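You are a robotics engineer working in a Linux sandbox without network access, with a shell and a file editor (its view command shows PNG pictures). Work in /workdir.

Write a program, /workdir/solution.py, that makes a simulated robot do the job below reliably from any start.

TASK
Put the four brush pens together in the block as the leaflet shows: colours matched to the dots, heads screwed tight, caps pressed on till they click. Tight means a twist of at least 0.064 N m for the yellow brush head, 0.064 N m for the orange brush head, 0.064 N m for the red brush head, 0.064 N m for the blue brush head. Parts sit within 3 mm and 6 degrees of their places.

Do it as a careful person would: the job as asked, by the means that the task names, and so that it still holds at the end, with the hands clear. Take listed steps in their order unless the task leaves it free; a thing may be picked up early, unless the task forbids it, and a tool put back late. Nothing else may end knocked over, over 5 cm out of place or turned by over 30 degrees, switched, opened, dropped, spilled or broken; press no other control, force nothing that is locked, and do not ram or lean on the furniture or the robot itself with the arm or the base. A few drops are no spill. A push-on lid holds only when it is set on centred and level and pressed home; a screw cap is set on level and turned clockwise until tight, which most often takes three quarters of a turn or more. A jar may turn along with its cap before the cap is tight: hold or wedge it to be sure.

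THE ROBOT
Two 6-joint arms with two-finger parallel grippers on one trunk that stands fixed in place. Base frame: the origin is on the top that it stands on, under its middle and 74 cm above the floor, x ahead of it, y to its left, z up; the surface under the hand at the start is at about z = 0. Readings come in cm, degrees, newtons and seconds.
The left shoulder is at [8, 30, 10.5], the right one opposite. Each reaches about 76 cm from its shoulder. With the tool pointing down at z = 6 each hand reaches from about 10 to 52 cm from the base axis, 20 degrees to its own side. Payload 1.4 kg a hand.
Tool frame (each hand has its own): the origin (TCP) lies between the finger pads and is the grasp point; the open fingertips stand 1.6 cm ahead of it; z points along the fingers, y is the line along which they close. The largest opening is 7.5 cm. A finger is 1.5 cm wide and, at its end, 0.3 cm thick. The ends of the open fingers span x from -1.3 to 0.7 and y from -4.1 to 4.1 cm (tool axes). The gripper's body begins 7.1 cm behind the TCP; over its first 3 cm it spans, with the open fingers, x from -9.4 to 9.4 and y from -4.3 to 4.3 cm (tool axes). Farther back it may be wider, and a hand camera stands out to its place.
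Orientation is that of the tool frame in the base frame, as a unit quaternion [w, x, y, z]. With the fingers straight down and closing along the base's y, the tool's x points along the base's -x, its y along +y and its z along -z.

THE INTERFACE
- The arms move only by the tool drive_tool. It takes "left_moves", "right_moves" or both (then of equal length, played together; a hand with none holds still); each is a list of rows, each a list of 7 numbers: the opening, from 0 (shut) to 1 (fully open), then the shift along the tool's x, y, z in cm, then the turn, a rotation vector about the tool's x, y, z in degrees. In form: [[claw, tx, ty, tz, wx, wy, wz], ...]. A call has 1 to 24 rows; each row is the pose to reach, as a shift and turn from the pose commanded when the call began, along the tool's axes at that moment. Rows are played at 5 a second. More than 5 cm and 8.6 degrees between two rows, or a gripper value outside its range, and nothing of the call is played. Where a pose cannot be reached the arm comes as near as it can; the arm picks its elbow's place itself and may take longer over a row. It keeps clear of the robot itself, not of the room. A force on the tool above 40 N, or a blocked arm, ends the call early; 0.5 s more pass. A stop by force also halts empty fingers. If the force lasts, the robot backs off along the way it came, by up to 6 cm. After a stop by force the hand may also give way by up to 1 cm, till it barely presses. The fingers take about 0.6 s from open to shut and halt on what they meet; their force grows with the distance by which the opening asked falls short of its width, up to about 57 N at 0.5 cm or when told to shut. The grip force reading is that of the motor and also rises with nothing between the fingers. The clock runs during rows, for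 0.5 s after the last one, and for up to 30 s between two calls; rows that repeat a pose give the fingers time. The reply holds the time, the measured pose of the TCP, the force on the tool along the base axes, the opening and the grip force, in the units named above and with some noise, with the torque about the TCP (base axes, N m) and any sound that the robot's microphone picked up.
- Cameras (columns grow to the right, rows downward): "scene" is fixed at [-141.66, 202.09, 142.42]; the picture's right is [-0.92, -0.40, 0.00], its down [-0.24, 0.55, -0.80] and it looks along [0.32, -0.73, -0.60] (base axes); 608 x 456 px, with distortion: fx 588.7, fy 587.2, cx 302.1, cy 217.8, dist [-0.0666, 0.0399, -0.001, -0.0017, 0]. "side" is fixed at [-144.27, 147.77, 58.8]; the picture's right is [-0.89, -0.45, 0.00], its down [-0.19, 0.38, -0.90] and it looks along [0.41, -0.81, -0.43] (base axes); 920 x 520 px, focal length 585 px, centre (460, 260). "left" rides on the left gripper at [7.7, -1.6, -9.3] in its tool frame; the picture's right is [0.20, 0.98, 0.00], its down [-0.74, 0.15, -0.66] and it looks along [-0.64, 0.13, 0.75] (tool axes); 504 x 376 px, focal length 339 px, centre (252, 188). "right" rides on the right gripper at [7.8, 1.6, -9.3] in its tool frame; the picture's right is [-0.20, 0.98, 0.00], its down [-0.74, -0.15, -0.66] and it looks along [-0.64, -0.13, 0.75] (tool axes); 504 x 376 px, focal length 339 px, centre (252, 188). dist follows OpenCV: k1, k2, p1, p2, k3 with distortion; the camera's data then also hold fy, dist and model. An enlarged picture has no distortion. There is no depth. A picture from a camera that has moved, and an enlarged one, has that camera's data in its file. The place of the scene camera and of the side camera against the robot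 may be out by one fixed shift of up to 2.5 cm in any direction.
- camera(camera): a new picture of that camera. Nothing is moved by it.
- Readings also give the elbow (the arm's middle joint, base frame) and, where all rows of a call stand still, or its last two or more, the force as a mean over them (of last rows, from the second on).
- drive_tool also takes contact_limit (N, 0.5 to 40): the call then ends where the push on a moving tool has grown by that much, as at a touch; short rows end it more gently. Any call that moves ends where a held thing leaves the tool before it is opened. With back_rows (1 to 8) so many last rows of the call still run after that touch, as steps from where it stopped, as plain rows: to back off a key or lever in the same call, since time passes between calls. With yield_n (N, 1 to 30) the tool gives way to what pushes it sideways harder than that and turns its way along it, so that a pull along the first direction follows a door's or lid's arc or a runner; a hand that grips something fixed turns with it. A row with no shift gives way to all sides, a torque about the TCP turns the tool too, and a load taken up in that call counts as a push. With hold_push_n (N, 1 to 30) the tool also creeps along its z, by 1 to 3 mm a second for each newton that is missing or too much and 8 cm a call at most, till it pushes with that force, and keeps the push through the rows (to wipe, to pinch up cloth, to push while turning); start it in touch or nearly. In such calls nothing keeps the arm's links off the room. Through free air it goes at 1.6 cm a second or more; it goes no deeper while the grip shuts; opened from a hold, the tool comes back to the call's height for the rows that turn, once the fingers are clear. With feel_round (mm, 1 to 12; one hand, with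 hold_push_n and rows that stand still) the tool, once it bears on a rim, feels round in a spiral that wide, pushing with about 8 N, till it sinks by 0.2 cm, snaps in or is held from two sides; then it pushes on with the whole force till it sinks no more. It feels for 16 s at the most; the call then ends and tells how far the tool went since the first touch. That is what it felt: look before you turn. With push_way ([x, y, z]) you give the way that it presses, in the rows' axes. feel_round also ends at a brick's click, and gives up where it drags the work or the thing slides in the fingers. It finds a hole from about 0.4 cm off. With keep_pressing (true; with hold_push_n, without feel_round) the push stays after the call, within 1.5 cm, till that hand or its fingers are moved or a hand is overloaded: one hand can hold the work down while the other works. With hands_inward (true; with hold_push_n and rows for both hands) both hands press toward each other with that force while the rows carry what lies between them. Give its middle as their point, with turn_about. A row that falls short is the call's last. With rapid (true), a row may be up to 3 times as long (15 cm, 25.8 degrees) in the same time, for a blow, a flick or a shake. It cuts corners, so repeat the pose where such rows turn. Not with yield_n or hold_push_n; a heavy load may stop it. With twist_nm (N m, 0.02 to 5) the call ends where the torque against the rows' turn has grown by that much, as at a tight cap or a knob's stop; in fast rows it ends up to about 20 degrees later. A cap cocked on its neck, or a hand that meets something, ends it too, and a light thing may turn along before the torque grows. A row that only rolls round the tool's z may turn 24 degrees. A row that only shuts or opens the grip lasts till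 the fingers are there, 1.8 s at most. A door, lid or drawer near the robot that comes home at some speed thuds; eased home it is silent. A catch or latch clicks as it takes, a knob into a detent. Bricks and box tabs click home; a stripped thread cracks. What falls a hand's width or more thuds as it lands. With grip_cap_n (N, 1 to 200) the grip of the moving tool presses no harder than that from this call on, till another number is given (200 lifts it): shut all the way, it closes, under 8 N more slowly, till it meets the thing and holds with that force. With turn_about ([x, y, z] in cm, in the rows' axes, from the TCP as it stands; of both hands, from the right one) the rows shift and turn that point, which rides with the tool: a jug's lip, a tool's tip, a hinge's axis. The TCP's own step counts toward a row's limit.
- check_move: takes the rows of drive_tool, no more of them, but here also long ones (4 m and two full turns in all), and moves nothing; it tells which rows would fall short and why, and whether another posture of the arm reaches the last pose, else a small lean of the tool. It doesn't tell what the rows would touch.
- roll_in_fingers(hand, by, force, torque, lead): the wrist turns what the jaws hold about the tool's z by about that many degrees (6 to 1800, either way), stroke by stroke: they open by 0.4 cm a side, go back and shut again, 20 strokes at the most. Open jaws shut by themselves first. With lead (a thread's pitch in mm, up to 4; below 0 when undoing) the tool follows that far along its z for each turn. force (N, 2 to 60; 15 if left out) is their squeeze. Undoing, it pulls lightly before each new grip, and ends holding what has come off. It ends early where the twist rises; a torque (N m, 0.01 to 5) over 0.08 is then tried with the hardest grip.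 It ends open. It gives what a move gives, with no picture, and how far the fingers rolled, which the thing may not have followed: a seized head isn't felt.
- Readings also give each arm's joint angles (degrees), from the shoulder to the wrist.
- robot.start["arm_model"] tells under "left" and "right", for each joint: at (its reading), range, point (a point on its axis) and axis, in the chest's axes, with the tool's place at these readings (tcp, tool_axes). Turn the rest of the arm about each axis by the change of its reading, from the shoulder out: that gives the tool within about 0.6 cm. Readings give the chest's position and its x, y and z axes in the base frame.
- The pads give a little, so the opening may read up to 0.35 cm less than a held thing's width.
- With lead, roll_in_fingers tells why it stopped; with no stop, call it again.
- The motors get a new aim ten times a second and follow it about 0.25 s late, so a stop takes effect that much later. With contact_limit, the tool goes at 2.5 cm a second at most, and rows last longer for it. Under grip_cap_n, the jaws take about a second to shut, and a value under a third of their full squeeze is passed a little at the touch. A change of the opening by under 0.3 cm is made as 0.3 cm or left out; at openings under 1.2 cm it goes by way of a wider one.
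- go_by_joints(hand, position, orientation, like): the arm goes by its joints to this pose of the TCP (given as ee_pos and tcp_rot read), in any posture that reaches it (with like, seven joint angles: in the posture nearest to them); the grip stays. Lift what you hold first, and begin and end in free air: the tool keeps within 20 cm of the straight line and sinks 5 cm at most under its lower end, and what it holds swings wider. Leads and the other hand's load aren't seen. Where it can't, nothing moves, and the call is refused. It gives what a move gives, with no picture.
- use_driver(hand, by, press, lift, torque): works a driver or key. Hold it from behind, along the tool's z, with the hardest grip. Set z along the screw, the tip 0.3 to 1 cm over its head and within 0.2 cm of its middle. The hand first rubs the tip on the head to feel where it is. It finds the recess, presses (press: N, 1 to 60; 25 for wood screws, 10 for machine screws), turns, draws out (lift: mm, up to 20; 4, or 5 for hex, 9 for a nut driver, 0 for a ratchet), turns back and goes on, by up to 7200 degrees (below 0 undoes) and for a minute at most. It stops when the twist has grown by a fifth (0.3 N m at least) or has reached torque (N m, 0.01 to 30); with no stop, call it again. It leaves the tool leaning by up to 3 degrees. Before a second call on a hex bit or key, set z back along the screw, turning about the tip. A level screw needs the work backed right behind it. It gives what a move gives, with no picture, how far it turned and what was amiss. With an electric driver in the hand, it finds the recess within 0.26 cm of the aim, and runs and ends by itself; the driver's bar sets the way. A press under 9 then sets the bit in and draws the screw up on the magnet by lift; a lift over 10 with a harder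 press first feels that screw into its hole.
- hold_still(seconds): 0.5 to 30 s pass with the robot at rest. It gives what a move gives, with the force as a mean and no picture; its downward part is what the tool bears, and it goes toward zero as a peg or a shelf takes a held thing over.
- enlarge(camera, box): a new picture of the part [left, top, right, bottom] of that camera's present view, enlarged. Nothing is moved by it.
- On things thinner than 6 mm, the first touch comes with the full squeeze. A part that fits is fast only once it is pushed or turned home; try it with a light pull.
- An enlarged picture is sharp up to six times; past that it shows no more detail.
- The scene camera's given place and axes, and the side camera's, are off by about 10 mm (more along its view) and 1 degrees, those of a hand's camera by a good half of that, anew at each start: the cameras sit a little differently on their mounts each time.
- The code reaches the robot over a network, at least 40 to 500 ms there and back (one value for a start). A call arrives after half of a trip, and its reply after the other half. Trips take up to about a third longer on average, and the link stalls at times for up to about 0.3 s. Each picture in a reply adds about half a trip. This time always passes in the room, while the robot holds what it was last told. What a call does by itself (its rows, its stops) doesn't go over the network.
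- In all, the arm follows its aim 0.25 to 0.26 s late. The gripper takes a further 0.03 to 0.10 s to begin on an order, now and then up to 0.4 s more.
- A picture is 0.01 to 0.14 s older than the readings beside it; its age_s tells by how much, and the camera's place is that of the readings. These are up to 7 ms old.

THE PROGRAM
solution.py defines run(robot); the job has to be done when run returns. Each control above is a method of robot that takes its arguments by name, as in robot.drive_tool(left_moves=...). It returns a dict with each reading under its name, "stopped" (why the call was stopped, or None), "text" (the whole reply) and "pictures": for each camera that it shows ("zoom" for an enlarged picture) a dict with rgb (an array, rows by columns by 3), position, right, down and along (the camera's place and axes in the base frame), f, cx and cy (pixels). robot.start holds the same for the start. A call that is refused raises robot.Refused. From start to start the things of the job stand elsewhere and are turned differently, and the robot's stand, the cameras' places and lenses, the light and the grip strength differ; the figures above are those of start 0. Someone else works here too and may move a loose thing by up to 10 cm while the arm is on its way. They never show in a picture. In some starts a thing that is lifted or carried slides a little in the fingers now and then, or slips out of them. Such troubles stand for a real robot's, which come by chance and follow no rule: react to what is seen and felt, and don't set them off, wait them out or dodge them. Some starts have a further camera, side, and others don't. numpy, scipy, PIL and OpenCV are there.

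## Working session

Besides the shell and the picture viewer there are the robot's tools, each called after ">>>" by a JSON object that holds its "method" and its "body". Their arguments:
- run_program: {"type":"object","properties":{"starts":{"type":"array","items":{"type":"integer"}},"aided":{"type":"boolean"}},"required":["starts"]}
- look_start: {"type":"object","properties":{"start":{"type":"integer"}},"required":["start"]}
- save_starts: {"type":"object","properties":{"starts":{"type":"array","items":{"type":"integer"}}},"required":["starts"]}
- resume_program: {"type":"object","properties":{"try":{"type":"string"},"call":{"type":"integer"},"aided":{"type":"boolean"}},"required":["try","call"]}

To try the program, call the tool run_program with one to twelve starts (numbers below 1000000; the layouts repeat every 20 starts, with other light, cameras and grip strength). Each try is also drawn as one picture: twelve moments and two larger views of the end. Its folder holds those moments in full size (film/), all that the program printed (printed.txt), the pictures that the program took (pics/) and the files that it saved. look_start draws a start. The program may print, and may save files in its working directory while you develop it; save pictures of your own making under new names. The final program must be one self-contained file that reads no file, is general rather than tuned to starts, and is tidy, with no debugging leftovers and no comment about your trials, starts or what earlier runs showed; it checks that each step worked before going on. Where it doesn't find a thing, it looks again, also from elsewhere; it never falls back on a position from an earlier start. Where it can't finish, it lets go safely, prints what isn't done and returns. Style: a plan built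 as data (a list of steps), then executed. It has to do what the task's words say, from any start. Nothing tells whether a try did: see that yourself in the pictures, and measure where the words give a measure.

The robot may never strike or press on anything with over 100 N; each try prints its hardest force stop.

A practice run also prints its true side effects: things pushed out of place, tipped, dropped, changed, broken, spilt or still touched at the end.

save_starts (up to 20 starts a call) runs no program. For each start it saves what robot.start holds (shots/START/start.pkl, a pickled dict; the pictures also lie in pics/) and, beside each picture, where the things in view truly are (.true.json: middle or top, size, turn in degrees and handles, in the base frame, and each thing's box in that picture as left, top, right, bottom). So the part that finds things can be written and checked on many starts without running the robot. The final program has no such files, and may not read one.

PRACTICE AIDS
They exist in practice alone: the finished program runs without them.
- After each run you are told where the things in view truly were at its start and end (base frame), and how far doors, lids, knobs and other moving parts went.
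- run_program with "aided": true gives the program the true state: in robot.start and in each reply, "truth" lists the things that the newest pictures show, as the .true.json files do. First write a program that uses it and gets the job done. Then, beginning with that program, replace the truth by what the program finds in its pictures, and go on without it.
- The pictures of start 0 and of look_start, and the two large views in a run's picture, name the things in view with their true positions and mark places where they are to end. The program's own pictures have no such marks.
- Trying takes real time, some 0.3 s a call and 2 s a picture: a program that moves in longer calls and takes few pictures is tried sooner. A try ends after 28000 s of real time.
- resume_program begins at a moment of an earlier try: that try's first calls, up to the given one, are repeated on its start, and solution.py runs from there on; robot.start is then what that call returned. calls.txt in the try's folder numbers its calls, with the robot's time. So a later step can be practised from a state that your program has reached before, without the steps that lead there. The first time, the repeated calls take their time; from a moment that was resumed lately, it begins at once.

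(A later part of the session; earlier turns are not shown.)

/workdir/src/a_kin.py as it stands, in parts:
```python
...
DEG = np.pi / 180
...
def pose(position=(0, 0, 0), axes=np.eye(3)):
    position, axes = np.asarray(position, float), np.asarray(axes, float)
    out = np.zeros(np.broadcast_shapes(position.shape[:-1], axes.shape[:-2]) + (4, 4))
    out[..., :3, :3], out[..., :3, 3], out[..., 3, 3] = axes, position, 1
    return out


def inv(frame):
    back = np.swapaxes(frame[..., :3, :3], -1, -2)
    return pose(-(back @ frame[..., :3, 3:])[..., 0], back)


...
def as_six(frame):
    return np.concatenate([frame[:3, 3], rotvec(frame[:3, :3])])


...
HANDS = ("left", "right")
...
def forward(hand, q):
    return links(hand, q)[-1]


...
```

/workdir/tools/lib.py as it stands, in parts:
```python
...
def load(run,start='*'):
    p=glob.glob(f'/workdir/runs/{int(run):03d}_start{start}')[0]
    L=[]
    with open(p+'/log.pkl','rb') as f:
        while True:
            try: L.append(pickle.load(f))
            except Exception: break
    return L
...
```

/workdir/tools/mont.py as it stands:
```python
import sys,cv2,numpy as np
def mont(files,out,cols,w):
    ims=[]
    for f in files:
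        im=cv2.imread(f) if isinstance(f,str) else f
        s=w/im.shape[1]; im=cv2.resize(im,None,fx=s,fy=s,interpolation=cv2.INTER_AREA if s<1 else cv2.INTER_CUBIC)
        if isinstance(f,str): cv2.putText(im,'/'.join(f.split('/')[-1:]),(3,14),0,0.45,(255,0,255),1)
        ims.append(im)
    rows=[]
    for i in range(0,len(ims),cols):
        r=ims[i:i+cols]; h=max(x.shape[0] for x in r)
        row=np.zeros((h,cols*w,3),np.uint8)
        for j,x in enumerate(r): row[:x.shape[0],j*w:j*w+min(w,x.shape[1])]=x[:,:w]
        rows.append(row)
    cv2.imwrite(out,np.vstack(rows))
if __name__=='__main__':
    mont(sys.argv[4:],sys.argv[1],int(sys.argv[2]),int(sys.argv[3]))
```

```bash
cd /workdir && cat > /tmp/t.py <<'E'
exec(open('/workdir/tools/lib.py').read())
def jac(h,q):
    T=forward(h,q); pv=T[:3,3]
    return np.array([as_six(pose(-pv)@forward(h,q+d*1e-5)@inv(T)@pose(pv))/1e-5 for d in np.eye(6)]).T
for st in (0,13):
    O=pickle.load(open(glob.glob(f'/workdir/runs/008_start{st}/fr.pkl')[0],'rb'))
    for h in HANDS:
        for k in range(3):
            E=np.array([(c-q)/DEG for t,hh,c,q,f,s in O if t[:2]==('f',k) and hh==h])
            if st==0 and h=='left' and k==1: print(E)
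            a,b=E[1:7].mean(0),E[7:13].mean(0); print(st,h,k,'dead',abs(a-b)/2,'bias',(a+b)/2,'sd',(E[1:7].std(0)+E[7:13].std(0))/2)
    for t,hh,c,q,f,s in O:
        if t[0]=='p' and t[1]%2==0: print(t,(c-q)/DEG,jac(hh,q).T@f,np.array(f),forward(hh,q)[:3,3],s)
E
python3 /tmp/t.py
```

```text
0 left 0 dead [0.1  0.25 0.34 0.73 0.37 0.56] bias [ 0.01  0.03 -0.2   0.1  -0.04 -0.08] sd [0.11 0.1  0.09 0.08 0.06 0.08]
[[-0.08 -0.32  0.43 -1.16  0.54  0.48]
 [-0.   -0.08  0.07 -0.7   0.72  0.47]
 [-0.15 -0.06  0.14 -0.77  0.62  0.58]
 [ 0.06 -0.06 -0.03 -0.52  0.34  0.62]
 [ 0.05 -0.15  0.08 -0.56  0.35  0.78]
 [-0.2   0.06  0.26 -0.82  0.8   0.58]
 [-0.09 -0.03  0.32 -0.88  0.56  0.46]
 [ 0.11 -0.26 -0.07  0.84 -0.83 -0.82]
 [-0.13  0.06 -0.07  0.76 -0.2  -0.5 ]
 [ 0.04 -0.02 -0.08  0.72 -0.36 -0.65]
 [-0.07  0.24 -0.2   0.86 -0.13 -0.32]
 [-0.27 -0.05  0.13  0.25 -0.06 -0.47]
 [-0.25 -0.03  0.1   0.25 -0.07 -0.48]
 [ 0.05  0.26 -0.08 -0.76  0.65  0.95]
 [ 0.   -0.27 -0.05  0.6  -0.71 -0.77]]
0 left 1 dead [0.02 0.02 0.08 0.66 0.42 0.56] bias [-0.07 -0.03  0.06 -0.05  0.15  0.02] sd [0.12 0.1  0.12 0.2  0.22 0.13]
0 left 2 dead [0.01 0.22 0.22 0.54 0.4  0.56] bias [ 0.13  0.09 -0.08 -0.05 -0.16 -0.09] sd [0.06 0.11 0.12 0.11 0.1  0.06]
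0 right 0 dead [0.02 0.09 0.11 0.53 0.51 0.66] bias [ 0.13 -0.11  0.13 -0.07 -0.13 -0.04] sd [0.1  0.12 0.16 0.14 0.06 0.14]
0 right 1 dead [0.12 0.1  0.15 0.68 0.42 0.67] bias [ 0.05 -0.05  0.08 -0.1  -0.2  -0.12] sd [0.12 0.11 0.13 0.18 0.14 0.1 ]
0 right 2 dead [0.01 0.27 0.28 0.54 0.47 0.51] bias [-0.    0.13 -0.28  0.16  0.01  0.  ] sd [0.04 0.1  0.13 0.11 0.04 0.07]
('p', 0) [-0.03  0.14  0.11 -0.71  0.46  0.44] [-0.47  0.74  8.15  6.59 -0.21 -0.34] [-0.2   0.2   0.    0.04  0.03 -0.02] [30.83  2.91  8.04] None
('p', 2) [-0.03  0.13  0.36 -0.8   0.49  0.45] [  6.77 -11.73   6.49  12.07   3.64  -1.6 ] [-0.3   0.6   0.4   0.    0.03 -0.01] [30.89  2.83  7.16] None
('p', 4) [-0.04  1.01  0.75 -1.79  0.47  0.52] [ -34.86 -739.67 -491.87   -4.66   12.89   -5.01] [-5.6   4.7  22.1   0.08  0.14  0.02] [30.82  2.94  6.78] None
13 left 0 dead [0.11 0.08 0.11 0.53 0.45 0.31] bias [ 0.02  0.12 -0.   -0.3  -0.03 -0.03] sd [0.15 0.14 0.18 0.19 0.12 0.11]
13 left 1 dead [0.16 0.02 0.14 0.86 0.29 0.29] bias [-0.04 -0.17  0.18 -0.15  0.12 -0.04] sd [0.16 0.09 0.12 0.13 0.15 0.17]
13 left 2 dead [0.16 0.3  0.3  0.55 0.41 0.34] bias [ 0.02 -0.07  0.09 -0.05 -0.07 -0.09] sd [0.06 0.11 0.14 0.09 0.13 0.1 ]
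13 right 0 dead [0.16 0.1  0.11 0.55 0.38 0.34] bias [-0.    0.16 -0.11 -0.05 -0.03 -0.05] sd [0.14 0.12 0.1  0.07 0.14 0.11]
13 right 1 dead [0.04 0.04 0.07 0.62 0.38 0.52] bias [ 0.04 -0.01 -0.05  0.03 -0.15 -0.1 ] sd [0.12 0.11 0.09 0.11 0.17 0.13]
13 right 2 dead [0.03 0.17 0.05 0.34 0.44 0.53] bias [ 0.    0.05 -0.02 -0.11  0.03 -0.11] sd [0.04 0.12 0.18 0.14 0.08 0.07]
('p', 0) [ 0.16  0.35 -0.39 -0.28  0.2   0.22] [ 19.09 -47.28 -61.62 -23.98  10.74  -1.76] [ 0.8   0.    1.4  -0.03  0.04  0.  ] [31.29  6.14  7.94] None
('p', 2) [ 0.05  0.49 -0.19 -0.5   0.14  0.13] [ 17.56 -28.29 -18.41   1.11   9.54  -2.55] [ 0.1   0.6   0.9   0.02 -0.02 -0.04] [31.36  6.18  7.1 ] None
('p', 4) [ 0.01  0.37 -0.15 -0.42  0.16  0.16] [  5.21 -18.4  -10.38   1.85   3.17  -0.95] [-0.1   0.3   0.6   0.03  0.02 -0.03] [31.41  6.16  6.07] None
('p', 6) [ 0.05  0.84  0.43  0.26 -0.19  0.08] [ -39.34 -532.33 -330.11   15.08    0.11   -1.96] [-5.9   4.   16.9   0.    0.02  0.03] [31.91  5.76  5.77] None
```

```bash
cd /workdir && ls -la . src exp tools runs && cat src/a_kin.py
```

```text
.:
total 60
drwxr-xr-x 10 agent agent  4096 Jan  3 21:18 .
drwxr-xr-x 22 root  root   4096 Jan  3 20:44 ..
drwxr-xr-x  2 agent agent  4096 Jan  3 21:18 exp
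drwxr-xr-x  2 agent agent  4096 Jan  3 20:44 pics
drwxr-xr-x 11 agent agent  4096 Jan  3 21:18 runs
drwxr-xr-x 28 agent agent  4096 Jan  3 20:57 shots
-rw-r--r--  1 agent agent 14726 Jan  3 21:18 solution.py
drwxr-xr-x  2 agent agent  4096 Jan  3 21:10 src
drwxr-xr-x  3 agent agent  4096 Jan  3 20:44 start0
drwxr-xr-x  2 agent agent  4096 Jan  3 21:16 tools
drwxr-xr-x  2 agent agent  4096 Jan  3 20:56 view

exp:
total 28
drwxr-xr-x  2 agent agent 4096 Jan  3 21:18 .
drwxr-xr-x 10 agent agent 4096 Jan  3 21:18 ..
-rw-r--r--  1 agent agent 1841 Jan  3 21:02 common.py
-rw-r--r--  1 agent agent  951 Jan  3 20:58 e1.py
-rw-r--r--  1 agent agent 1136 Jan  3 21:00 e2.py
-rw-r--r--  1 agent agent 2321 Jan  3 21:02 e3.py
-rw-r--r--  1 agent agent 1466 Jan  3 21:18 e4.py

runs:
total 44
drwxr-xr-x 11 agent agent 4096 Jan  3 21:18 .
drwxr-xr-x 10 agent agent 4096 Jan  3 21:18 ..
drwxr-xr-x  3 agent agent 4096 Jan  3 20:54 002_start1
drwxr-xr-x  4 agent agent 4096 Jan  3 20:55 003_start1
drwxr-xr-x  4 agent agent 4096 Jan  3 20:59 005_start0
drwxr-xr-x  4 agent agent 4096 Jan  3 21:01 006_start1
drwxr-xr-x  4 agent agent 4096 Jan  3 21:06 007_start0
drwxr-xr-x  4 agent agent 4096 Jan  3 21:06 007_start1
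drwxr-xr-x  4 agent agent 4096 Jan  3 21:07 007_start7
drwxr-xr-x  4 agent agent 4096 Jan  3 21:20 008_start0
drwxr-xr-x  4 agent agent 4096 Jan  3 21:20 008_start13

src:
total 40
drwxr-xr-x  2 agent agent  4096 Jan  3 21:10 .
drwxr-xr-x 10 agent agent  4096 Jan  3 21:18 ..
-rw-r--r--  1 agent agent  5121 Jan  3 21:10 a_kin.py
-rw-r--r--  1 agent agent  6298 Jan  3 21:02 b_space.py
-rw-r--r--  1 agent agent 14305 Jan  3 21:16 c_vision.py

tools:
total 40
drwxr-xr-x  2 agent agent 4096 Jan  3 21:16 .
drwxr-xr-x 10 agent agent 4096 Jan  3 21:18 ..
-rw-r--r--  1 agent agent 2937 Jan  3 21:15 errfit.py
-rw-r--r--  1 agent agent 2306 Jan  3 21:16 fingerfit.py
-rw-r--r--  1 agent agent 1927 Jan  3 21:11 geo.py
-rw-r--r--  1 agent agent 1725 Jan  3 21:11 geofit.py
-rw-r--r--  1 agent agent 2895 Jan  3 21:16 lib.py
-rw-r--r--  1 agent agent  766 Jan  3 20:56 mont.py
-rw-r--r--  1 agent agent 2985 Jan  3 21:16 partfit.py
-rw-r--r--  1 agent agent 1161 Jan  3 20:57 summ.py
import itertools

import cv2
import numpy as np
from scipy import ndimage, optimize
from scipy.spatial import ConvexHull
from scipy.spatial.transform import Rotation

# ---------------------------------------------------------------- geometry
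# Lengths are in cm and angles in radians; a pose is a 4 x 4 matrix.

DEG = np.pi / 180
EX, EY, EZ = np.eye(3)


def unit(v):
    v = np.asarray(v, float)
    return v / np.maximum(np.linalg.norm(v, axis=-1, keepdims=True), 1e-12)


def rot(vector):
    return Rotation.from_rotvec(vector).as_matrix()


def rotvec(matrix):
    return Rotation.from_matrix(matrix).as_rotvec()


def pose(position=(0, 0, 0), axes=np.eye(3)):
    position, axes = np.asarray(position, float), np.asarray(axes, float)
    out = np.zeros(np.broadcast_shapes(position.shape[:-1], axes.shape[:-2]) + (4, 4))
    out[..., :3, :3], out[..., :3, 3], out[..., 3, 3] = axes, position, 1
    return out


def inv(frame):
    back = np.swapaxes(frame[..., :3, :3], -1, -2)
    return pose(-(back @ frame[..., :3, 3:])[..., 0], back)


def apply(frame, points):
    return np.asarray(points, float) @ frame[:3, :3].T + frame[:3, 3]


def shifted(frame, shift):
    out = frame.copy()
    out[..., :3, 3] += shift
    return out


def nudge(six):
    """The small pose with shift six[:3] and rotation vector six[3:]."""
    return pose(six[:3], rot(six[3:]))


def as_six(frame):
    return np.concatenate([frame[:3, 3], rotvec(frame[:3, :3])])


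def wrap(angle):
    return (angle + np.pi) % (2 * np.pi) - np.pi


def about(axis, angle):
    """Rotations about a coordinate axis (0, 1 or 2), for any array of angles."""
    angle = np.asarray(angle, float)
    out = np.zeros(angle.shape + (3, 3))
    i, j = (axis + 1) % 3, (axis + 2) % 3
    out[..., axis, axis] = 1
    out[..., i, i] = out[..., j, j] = np.cos(angle)
    out[..., j, i] = np.sin(angle)
    out[..., i, j] = -out[..., j, i]
    return out


# -------------------------------------------------------------- kinematics
# Joints: swing, shoulder, elbow, wrist pitch, wrist side swing, roll.

HANDS = ("left", "right")
SIDE = {"left": 1, "right": -1}
OTHER = {"left": "right", "right": "left"}
DOWN = np.diag([-1.0, 1.0, -1.0])
SHOULDER_OUT, UPPER_ARM, WRIST = 2.0, 26.4, 7.06
FOREARM, FOREARM_BEND = np.hypot(24.5, 6.0), np.arctan2(6.0, 24.5)
WRIST_TO_TCP = np.array([4.4, 0.0, 17.0])
LOW = np.array([-148, -88, 2, -88, -88, -118]) * DEG
HIGH = np.array([148, 118, 175, 88, 88, 118]) * DEG


def arm_root(hand):
    return np.array([6.0, 30.0 * SIDE[hand], 10.5])


def joints_from_reading(hand, angles):
    a, s = np.asarray(angles) * DEG, SIDE[hand]
    return np.array([-s * a[0], a[1], a[3], a[4], s * (a[5] - np.pi / 2), s * a[6]])


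def reading_from_joints(hand, q):
    s = SIDE[hand]
    return [float(a / DEG) for a in (-s * q[0], q[1], 0, q[2], q[3], s * q[4] + np.pi / 2, s * q[5])]


def links(hand, q):
    """Shoulder, elbow, both wrist centres and the tool's pose, for any array of joints."""
    q = np.asarray(q, float)
    out = np.stack([np.cos(q[..., 0]), np.sin(q[..., 0]), 0 * q[..., 0]], -1)

    def along(angle):
        return out * np.sin(angle)[..., None] + EZ * np.cos(angle)[..., None]

    pitch = q[..., 1] + q[..., 2] + q[..., 3]
    shoulder = arm_root(hand) + SHOULDER_OUT * out
    elbow = shoulder + UPPER_ARM * along(q[..., 1])
    wrist = elbow + FOREARM * along(q[..., 1] + q[..., 2] - FOREARM_BEND)
    knuckle = wrist + WRIST * along(pitch)
    axes = about(2, q[..., 0]) @ about(1, pitch - np.pi) @ about(0, q[..., 4]) @ about(2, q[..., 5]) @ DOWN
    return shoulder, elbow, wrist, knuckle, pose(knuckle + axes @ WRIST_TO_TCP, axes)


def forward(hand, q):
    return links(hand, q)[-1]


def solve(hand, tool):
    """Joints for any array of tool poses, and the room (radians) that they leave to their limits."""
    axes = tool[..., :3, :3]
    knuckle = tool[..., :3, 3] - axes @ WRIST_TO_TCP - arm_root(hand)
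    swing = np.arctan2(knuckle[..., 1], knuckle[..., 0])
    m = about(2, -swing) @ axes @ DOWN
    side = -np.arcsin(np.clip(m[..., 1, 2], -1, 1))
    pitch = np.arctan2(m[..., 0, 2], m[..., 2, 2]) + np.pi
    roll = np.arctan2(m[..., 1, 0], m[..., 1, 1])
    out = np.hypot(knuckle[..., 0], knuckle[..., 1]) - SHOULDER_OUT - WRIST * np.sin(pitch)
    up = knuckle[..., 2] - WRIST * np.cos(pitch)
    cosine = (out ** 2 + up ** 2 - UPPER_ARM ** 2 - FOREARM ** 2) / (2 * UPPER_ARM * FOREARM)
    bend = np.arccos(np.clip(cosine, -1, 1))
    shoulder = np.arctan2(out, up) - np.arctan2(FOREARM * np.sin(bend), UPPER_ARM + FOREARM * np.cos(bend))
    elbow = bend + FOREARM_BEND
    q = np.stack([swing, shoulder, elbow, pitch - shoulder - elbow, side, roll], -1)
    room = np.minimum(q - LOW, HIGH - q).min(-1)
    return q, np.minimum(room, (bend - 15 * DEG) / 2 - np.maximum(cosine - 1, 0))


def reading_pose(reply, hand):
    w, x, y, z = reply[hand + "_tcp_rot"]
    return pose(reply[hand + "_ee_pos"], Rotation.from_quat([x, y, z, w]).as_matrix())


def quaternion(axes):
    x, y, z, w = Rotation.from_matrix(axes).as_quat()
    return [float(w), float(x), float(y), float(z)]
```

```bash
cd /workdir && cat src/b_space.py src/c_vision.py
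```

```text
# --------------------------------------------------------------- free space
# An arm is a set of balls; the bench is a list of boxes and cylinders.

MAX_OPEN = 7.5
FINGER_BALLS = np.array([  # tool x, tool z, radius
    (0.35, 1.38, 0.2), (-0.55, 1.38, 0.2), (0.33, 0.7, 0.22), (-1.15, 0.7, 0.22), (0.3, 0.0, 0.26),
    (-1.8, 0.0, 0.26), (0.25, -0.9, 0.32), (-1.2, -0.9, 0.32), (-2.6, -0.9, 0.32), (0.15, -2.0, 0.42),
    (-1.7, -2.0, 0.42), (-3.5, -2.0, 0.42), (-0.1, -3.3, 0.65), (-2.2, -3.3, 0.65), (-4.4, -3.3, 0.65),
    (-0.35, -4.8, 0.95), (-2.8, -4.8, 0.95), (-5.3, -4.8, 0.95), (-0.5, -6.2, 1.15), (-3.0, -6.2, 1.15),
    (-5.6, -6.2, 1.15), (-8.4, -6.4, 1.15)])
BODY_BALLS = np.array(  # tool x, y, z, radius
    [(x, y, -8.1, 1.15) for x in (-8.4, -6.4, -4.4, -2.4, -0.5) for y in (-3.2, 0.0, 3.2) if y or x in (-8.4, -0.5)]
    + [(-4.4, 0.0, z, 3.2) for z in (-11.0, -14.0, -17.5)] + [(-8.2, 0.0, -10.3, 1.5)])
CAMERA_BALLS = np.array([(8.7, -1.8, -10.7, 1.8), (6.0, -1.3, -11.4, 0.8), (4.0, -1.0, -11.7, 0.8),
                         (2.0, -0.7, -12.0, 0.8), (0.0, -0.3, -12.2, 0.8)])
N_FINGER = 2 * len(FINGER_BALLS)


def hand_balls(hand, width, load=None):
    """Balls of the hand in the tool's frame: fingers first, then body, camera and load."""
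    x, z, r = FINGER_BALLS.T
    fingers = [np.stack([x, s * (width / 2 + r), z, r], 1) for s in (1, -1)]
    camera = CAMERA_BALLS * [1, SIDE[hand], 1, 1]
    return np.vstack(fingers + [BODY_BALLS, camera] + ([] if load is None else [load]))


def arm_balls(hand, q, local, tool=None):
    """Centres (n, k, 3) and radii (k) of the hand's balls and the links' for joints (n, 6)."""
    shoulder, elbow, wrist, knuckle, read = links(hand, q)
    tool = read if tool is None else tool
    on_hand = np.einsum("nij,kj->nki", tool[:, :3, :3], local[:, :3]) + tool[:, None, :3, 3]
    motor = (about(2, q[:, 0]) @ about(1, q[:, 1:4].sum(1) - np.pi))[:, :, 0]
    crook = elbow + 6.0 * (about(2, q[:, 0]) @ about(1, q[:, 1:3].sum(1) - np.pi / 2))[:, :, 2]
    centres = [knuckle + 5.6 * motor, (wrist + knuckle) / 2, wrist]
    centres += [wrist + t * (crook - wrist) for t in (0.2, 0.4, 0.6, 0.8)]
    centres += [elbow + t * (shoulder - elbow) for t in (0.0, 0.25, 0.5)]
    radii = [4.0, 3.6, 4.0, 3.6, 3.6, 3.8, 4.2, 5.5, 4.8, 4.5]
    return np.concatenate([on_hand, np.stack(centres, 1)], 1), np.concatenate([local[:, 3], radii])


class Solid:
    """A box (three half sizes) or a cylinder along z (radius, half length) about its frame."""

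    def __init__(self, frame, half):
        self.centre, self.axes, self.half = frame[:3, 3], frame[:3, :3], np.asarray(half, float)
        self.extent = np.abs(self.axes) @ self.half[[0, -2, -1]]

    def distance(self, points):
        local = np.abs((points - self.centre) @ self.axes)
        if len(self.half) == 2:
            local = np.stack([np.hypot(local[..., 0], local[..., 1]), local[..., 2]], -1)
        over = local - self.half
        return np.linalg.norm(np.maximum(over, 0), axis=-1) + np.minimum(over.max(-1), 0)

    def blocks(self, eye, points, grow=0.0):
        """Whether its bounding box lies between the eye and each point."""
        start, way = (eye - self.centre) @ self.axes, (points - eye) @ self.axes
        way = np.where(np.abs(way) < 1e-9, 1e-9, way)
        half = self.half[[0, -2, -1]] + grow
        a, b = (-half - start) / way, (half - start) / way
        near, far = np.minimum(a, b).max(-1), np.maximum(a, b).min(-1)
        return (near < far) & (far > 0) & (near < 1)


def gaps(centres, radii, solids, far=5.0):
    """The free distance of each ball from the table top and the solids, up to far."""
    points = centres.reshape(-1, 3)
    size = np.broadcast_to(radii, centres.shape[:-1]).ravel()
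    gap = np.minimum(points[:, 2] - size, far)
    for solid in solids:
        near = np.flatnonzero(np.abs(points[:, 1] - solid.centre[1]) < solid.extent[1] + size + gap)
        reach = (size + gap)[near, None]
        near = near[(np.abs(points[near] - solid.centre) < solid.extent + reach).all(1)]
        gap[near] = np.minimum(gap[near], solid.distance(points[near]) - size[near])
    return gap.reshape(centres.shape[:-1])


def ball_gaps(centres, radii, others, other_radii):
    """The least distance between each set of balls and one other set."""
    squares = (centres ** 2).sum(-1)[..., None] + (others ** 2).sum(-1) - 2 * centres @ others.T
    return (np.sqrt(np.maximum(squares, 0)) - radii[:, None] - other_radii).min((-1, -2))


def balls_block(eye, points, centres, radii):
    """Whether any ball lies on the line of sight from an eye to each point."""
    way = points - eye
    to_ball = centres - np.asarray(eye)[..., None, :]
    t = np.clip((to_ball * way[:, None]).sum(-1) / (way ** 2).sum(-1)[:, None], 0, 1)
    return (np.linalg.norm(to_ball - t[..., None] * way[:, None], axis=-1) < radii).any(1)


def joint_line(a, b, step=2.0 * DEG):
    count = int(np.ceil(np.abs(b - a).max() / step)) + 1
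    return a + np.linspace(0, 1, max(count, 2))[:, None] * (b - a)


def find_path(start, goal, free, rng, tries=400):
    """Corner points of a free path in joint space (two growing trees), or None."""
    def clear(a, b):
        line = joint_line(a, b)
        return free(line[::5]).all() and free(line).all()

    if clear(start, goal):
        return [start, goal]
    spread = np.array([25, 25, 25, 35, 30, 30]) * DEG
    raised = (start + goal) / 2 - np.array([0, 15, 0, 10, 0, 0]) * DEG
    samples = np.clip(raised + rng.normal(size=(tries, 6)) * spread * rng.uniform(0.2, 1.5, (tries, 1)),
                      LOW + 6 * DEG, HIGH - 6 * DEG)
    samples = samples[(samples[:, 2] > 40 * DEG) & free(samples)]
    samples = samples[np.argsort(np.linalg.norm(samples - start, axis=1) + np.linalg.norm(samples - goal, axis=1))]
    trees = ([[start]], [[goal]])
    for sample in samples[:150]:
        grown = []
        for tree in trees:
            nearest = sorted(tree[1:], key=lambda path: np.abs(path[-1] - sample).max())[:2]
            grown.append(next((path + [sample] for path in tree[:1] + nearest if clear(path[-1], sample)), None))
            if grown[-1]:
                tree.append(grown[-1])
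        if all(grown):
            return grown[0] + grown[1][-2::-1]
    return None


# ------------------------------------------------------------------ pictures
# Things are drawn as convex pieces, whose outlines are matched to the pictures' edges.

COLOURS = ("yellow", "orange", "red", "blue")
MATERIALS = COLOURS + ("mat", "wood", "grey", "white", "black", "hole")
MAT_TINT = np.array([62.0, 88.0, 81.0])


def ramp(value, zero, one):
    return np.clip((value - zero) / (one - zero), 0, 1)


def band(value, a, b, c, d):
    return np.minimum(ramp(value, a, b), ramp(value, d, c))


def hue_saturation_value(rgb):
    hsv = cv2.cvtColor(np.ascontiguousarray(rgb, np.float32), cv2.COLOR_RGB2HSV)
    return (hsv[..., 0] + 60) % 360 - 60, hsv[..., 1], hsv[..., 2]


def mat_colour(rgb):
    """The median colour of the green mat in a raw picture, or None."""
    rgb = cv2.GaussianBlur(rgb, (0, 0), 1.5)[::3, ::3] / 255
    h, s, v = hue_saturation_value(rgb)
    green = (h > 110) & (h < 200) & (s > 0.16) & (v > 0.16)
    return np.median(rgb[green], 0) if green.sum() > 400 else None


def material_maps(rgb):
    """For each pixel, how well its colour suits each material (0 to 1)."""
    h, s, v = hue_saturation_value(cv2.GaussianBlur(rgb, (0, 0), 0.7))
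    lit = ramp(v, 0.05, 0.12)
    plain = ramp(s - 0.008 / (v + 0.01), 0.25, 0.17)
    mat = band(h, 95, 130, 190, 205) * band(s, 0.1, 0.18, 0.6, 0.7) * ramp(v, 0.02, 0.06)
    plain = plain * (1 - mat)
    return np.stack([
        band(h, 36, 40, 60, 68) * ramp(s + 0.015 * np.clip(h - 42, 0, 10), 0.52, 0.64) * lit,
        band(h, 8, 13, 27, 33) * ramp(s + 0.015 * np.clip(27 - h, -4, 8), 0.6, 0.72) * lit,
        band(h, -25, -15, 6, 11) * ramp(s, 0.38, 0.52) * lit,
        band(h, 203, 212, 240, 250) * ramp(s, 0.3, 0.45) * lit,
        mat,
        band(h, 14, 22, 46, 60) * band(s, 0.06, 0.14, 0.6, 0.72) * ramp(v * s, 0.035, 0.07),
        plain * ramp(v, 0.1, 0.22),
        plain * ramp(v, 0.35, 0.55),
        plain * ramp(v, 0.5, 0.36),
        ramp(v / (ndimage.maximum_filter(v, 25) + 0.01), 0.9, 0.55)], -1).astype(np.float32)


class Shot:
    """A hand camera's picture. Its pose is first the expected one and then the measured one."""

    def __init__(self, picture, gain, camera):
        self.rgb = (picture["rgb"] * (gain / 255)).astype(np.float32)
        self.maps = material_maps(self.rgb)
        self.f, self.centre = picture["f"], np.array([picture["cx"], picture["cy"]]) - 0.5
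        self.size = np.array(self.rgb.shape[1::-1])
        self.camera = camera
        self.covers = []

    def project(self, points):
        seen = apply(inv(self.camera), points)
        return seen[..., :2] / np.maximum(seen[..., 2:], 1e-3) * self.f + self.centre

    def rays(self, pixels):
        flat = (np.asarray(pixels, float) - self.centre) / self.f
        return np.concatenate([flat, np.ones_like(flat[..., :1])], -1) @ self.camera[:3, :3].T

    def on_level(self, pixels, height):
        rays, eye = self.rays(pixels), self.camera[:3, 3]
        return eye + rays * ((height - eye[2]) / np.minimum(rays[..., 2:], -1e-3))

    def shows(self, pixels, margin=3):
        return ((pixels > margin) & (pixels < self.size - 1 - margin)).all(-1)

    def flow(self, points, pivot):
        """How the points' pixels move with a shift and a turn about the pivot: (n, 2, 6)."""
        seen = apply(inv(self.camera), points)
        lens = np.zeros((len(points), 2, 3))
        lens[:, 0, 0] = lens[:, 1, 1] = 1
        lens[:, :, 2] = -seen[:, :2] / seen[:, 2:]
        shift = (lens * (self.f / seen[:, 2])[:, None, None]) @ self.camera[:3, :3].T
        return np.concatenate([shift, np.cross((points - pivot)[:, None], shift)], 2)


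def camera_pose(picture):
    u, _, v = np.linalg.svd(np.stack([picture["right"], picture["down"], picture["along"]], 1))
    return pose(picture["position"], u @ v)


class Piece:
    """A convex piece of one material. One that has a facing is flat and seen from that side only."""

    def __init__(self, corners, material, facing=None, weight=1.0):
        self.corners, self.material = np.asarray(corners, float), MATERIALS.index(material)
        self.facing, self.weight = facing, weight
        if facing is None:
            self.planes = np.unique(ConvexHull(self.corners).equations.round(5), axis=0)

    def entry(self, frame, eye, points):
        """Where (0 at the eye, 1 at the point) each line of sight enters the piece; inf if it misses."""
        back = inv(frame)
        start, ends = apply(back, eye), apply(back, points)
        middle = (self.corners.min(0) + self.corners.max(0)) / 2
        radius = np.linalg.norm(self.corners - middle, axis=1).max()
        near = np.linalg.norm(np.cross(unit(ends - start), middle - start), axis=1) < radius
        out = np.full(len(points), np.inf)
        if near.any():
            slope = (ends[near] - start) @ self.planes[:, :3].T + 1e-12
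            t = -(self.planes[:, :3] @ start + self.planes[:, 3]) / slope
            first, last = np.where(slope < 0, t, 0).max(1), np.where(slope > 0, t, np.inf).min(1)
            out[near] = np.where(first < last, first, np.inf)
        return out


def first_hit(eye, points, bodies):
    """The nearest entry of each line of sight into the bodies, and the material there."""
    nearest, material = np.full(len(points), np.inf), np.full(len(points), -1)
    for pieces, frame in bodies:
        for piece in pieces:
            if piece.facing is None:
                entry = piece.entry(frame, eye, points)
                material[entry < nearest] = piece.material
                nearest = np.minimum(nearest, entry)
    return nearest, material


class Outline:
    """Points along the visible outlines of a body's pieces, with their outward normals in the picture."""

    def __init__(self, shot, pieces, frame, others=(), spacing=4.0, margin=3.0):
        eye, rows = shot.camera[:3, 3], [np.zeros((0, 8))]
        for index, piece in enumerate(pieces):
            corners = apply(frame, piece.corners)
            corners = corners[(corners - eye) @ shot.camera[:3, 2] > 1.0]
            if len(corners) < 3 or not piece.weight:
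                continue
            if piece.facing is not None and (frame[:3, :3] @ piece.facing) @ unit(eye - corners.mean(0)) < 0.1:
                continue
            pixels = shot.project(corners)
            ring = cv2.convexHull(pixels.astype(np.float32), returnPoints=False)[:, 0]
            after = np.roll(ring, -1)
            sides = pixels[after] - pixels[ring]
            ends = np.concatenate([[0], np.cumsum(np.linalg.norm(sides, axis=1))])
            marks = np.arange(spacing / 2, ends[-1], spacing)
            side = np.searchsorted(ends, marks, "right") - 1
            t = (marks - ends[side]) / (ends[side + 1] - ends[side])
            depth = (corners - eye) @ shot.camera[:3, 2]
            a, b = ring[side], after[side]
            t = t * depth[a] / (t * depth[a] + (1 - t) * depth[b])
            rows.append(np.column_stack([corners[a] + t[:, None] * (corners[b] - corners[a]),
                                         unit(sides[side, ::-1] * [1, -1]),
                                         np.tile([piece.material, piece.weight, index], (len(t), 1))]))
        rows = np.vstack(rows)
        self.whole = len(rows)
        rows = rows[shot.shows(shot.project(rows[:, :3]))]
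        points, pixels = rows[:, :3], shot.project(rows[:, :3])
        depth = ((points - eye) @ shot.camera[:3, 2])[:, None]
        beside = [eye + shot.rays(pixels + s * margin * rows[:, 3:5]) * depth for s in (1, -1)]
        slack = 1 - 0.12 / np.linalg.norm(points - eye, axis=1)
        others = list(others) + shot.covers
        outside, behind = first_hit(eye, beside[0], others + [(pieces, frame)])
        keep = (first_hit(eye, points, [(pieces, frame)])[0] > slack) & (first_hit(eye, beside[1], others)[0] > slack)
        keep &= (behind != rows[:, 5]) & ((outside > slack) | (first_hit(eye, beside[0], others)[0] > slack))
        rows = rows[keep]
        self.points, self.pixels, self.normals = rows[:, :3], pixels[keep], rows[:, 3:5]
        self.material, self.weight, self.piece = rows[:, 5].astype(int), rows[:, 6], rows[:, 7].astype(int)

    def __len__(self):
        return len(self.points)


def edge_offsets(shot, outline, reach):
    """The three likeliest edges along each normal: their offsets in pixels and their strengths."""
    steps = np.arange(-reach - 4, reach + 4.01, 0.5)
    at = (outline.pixels[:, None] + steps[:, None] * outline.normals[:, None]).astype(np.float32)
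    along = (outline.normals[:, None, ::-1] * [1, -1]).astype(np.float32)
    rgb = sum(cv2.remap(shot.rgb, at + s * along, None, cv2.INTER_LINEAR, borderMode=cv2.BORDER_REPLICATE)
              for s in (-1, 0, 1)) / 3
    slope = np.linalg.norm(ndimage.gaussian_filter1d(rgb, 1.3, axis=1, order=1), axis=2) * 2
    cell = np.clip(np.rint(at).astype(int), 0, shot.size - 1)
    suits = ndimage.uniform_filter1d(shot.maps[cell[..., 1], cell[..., 0], outline.material[:, None]], 5, axis=1)
    light = ndimage.uniform_filter1d(rgb.mean(2), 5, axis=1) + 0.03
    inner, outer = np.roll(suits, 5, 1), np.roll(suits, -5, 1)
    darker = ramp(np.roll(light, 5, 1) / np.roll(light, -5, 1), 0.95, 0.7)
    black, hole = (outline.material[:, None] == MATERIALS.index(name) for name in ("black", "hole"))
    contrast = slope / (light + 0.1)
    strength = np.where(hole, darker, inner * np.maximum(1 - 0.75 * outer, darker * black))
    strength *= contrast / (contrast + 0.06)
    before, after = np.roll(slope, 1, 1), np.roll(slope, -1, 1)
    strength *= (slope >= before) & (slope > after) & (np.abs(steps) <= reach) & shot.shows(at, 1)
    exact = steps + 0.25 * (before - after) / np.minimum(before + after - 2 * slope, -1e-6)
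    best = np.argsort(-strength, 1)[:, :3]
    return np.clip(np.take_along_axis(exact, best, 1), -99, 99), np.take_along_axis(strength, best, 1)


class Fit:
    """The pose of a body that best suits some pictures, near a guess.

    spread (6 x k) holds the ways in which the guess may be wrong, as shifts and turns about the pivot.
    """

    def __init__(self, shots, pieces, guess, spread, pivot=None, others=(), spacing=4.0):
        self.shots, self.pieces, self.guess, self.others, self.spacing = shots, pieces, guess, others, spacing
        self.spread = np.diag(spread) if np.ndim(spread) == 1 else spread
        self.pivot = guess[:3, 3] if pivot is None else pivot
        self.error = np.zeros(self.spread.shape[1])
        self.information, self.match, self.count, self.seen = np.zeros((6, 6)), 0.0, 0, 0.0
        self.search()
        for reach, scales in ((7, (4.0, 3.0, 2.0, 1.5, 1.0)), (3, (1.0, 0.8, 0.7, 0.7))):
            self.refine(reach, scales)

    @property
    def frame(self):
        return pose(self.pivot) @ nudge(self.spread @ self.error) @ pose(-self.pivot) @ self.guess

    def outlines(self, spacing):
        pivot = self.pivot + (self.spread @ self.error)[:3]
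        found = [(shot, Outline(shot, self.pieces, self.frame, self.others, spacing)) for shot in self.shots]
        return [(shot, line, shot.flow(line.points, pivot)) for shot, line in found if len(line)]

    def search(self):
        """Tries many poses for the one whose outline has its own materials just inside it."""
        rng, size = np.random.default_rng(0), len(self.error)
        for width in (1.0, 0.3):
            views = self.outlines(1.5 * self.spacing)
            if not views:
                return
            swing = max(np.median(np.linalg.norm(flow @ self.spread, axis=(1, 2))) for _, _, flow in views)
            if swing * width < 3:
                return
            tries = rng.normal(size=(1500, size)) * width * rng.uniform(0.3, 1.5, (1500, 1))
            for round_ in range(7):
                gap = max(2.0, min(6.0, swing * width / 3) * 0.8 ** round_)
                score = np.hstack([self.contrast(*view, tries, gap) for view in views]).mean(1)
                score -= 0.004 * ((self.error + tries) ** 2).sum(1)
                elite = tries[np.argsort(-score)[:30]]
                noise = rng.normal(size=(500, 30)) @ (elite - elite.mean(0)) / np.sqrt(30)
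                noise = noise * rng.uniform(0.1, 1, (500, 1)) + rng.normal(size=(500, size)) / swing
                tries = np.vstack([elite, elite[rng.integers(0, 15, 500)] + noise])
            self.error = self.error + elite[0]

    def contrast(self, shot, line, flow, tries, gap):
        some = slice(None, None, 1 + len(line) // 250)
        moved = line.pixels[some] + (tries @ (flow[some] @ self.spread).reshape(-1, tries.shape[1]).T).reshape(
            len(tries), -1, 2)
        sides = []
        for s in (-gap, gap):
            cell = np.clip((moved + s * line.normals[some] + 0.5).astype(int), 0, shot.size - 1)
            sides.append(shot.maps[cell[..., 1], cell[..., 0], line.material[some]])
        return sides[0] * (1 - 0.85 * sides[1])

    def refine(self, reach, scales):
        views = self.outlines(self.spacing)
        if not views:
            self.information, self.match, self.count, self.seen = np.zeros((6, 6)), 0.0, 0, 0.0
            return
        offsets, strength = (np.vstack(part) for part in zip(*[edge_offsets(s, line, reach) for s, line, _ in views]))
        across = np.vstack([np.einsum("ni,nij->nj", line.normals, flow) for _, line, flow in views])
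        trust = np.concatenate([line.weight for _, line, _ in views])
        slope, start = across @ self.spread, self.error
        for scale in scales:
            miss = offsets - (slope @ (self.error - start))[:, None]
            vote = strength * np.exp(-0.5 * (miss / scale) ** 2)
            total = vote.sum(1) + 1e-9
            weight = trust * total / (total + 0.25) * total.clip(0, 0.5) * 2 / max(scale, 1.0) ** 2
            pull = slope.T @ (weight * (vote * miss).sum(1) / total) - self.error
            self.error = self.error + np.linalg.solve(slope.T @ (weight[:, None] * slope) + np.eye(len(start)), pull)
        self.information = across.T @ (weight[:, None] * across)
        self.count = int((total > 0.15).sum())
        self.match = self.count / len(total)
        self.seen = max(len(line) / line.whole for _, line, _ in views)
        self.views, self.votes, self.miss = views, total, (vote * miss).sum(1) / total
```

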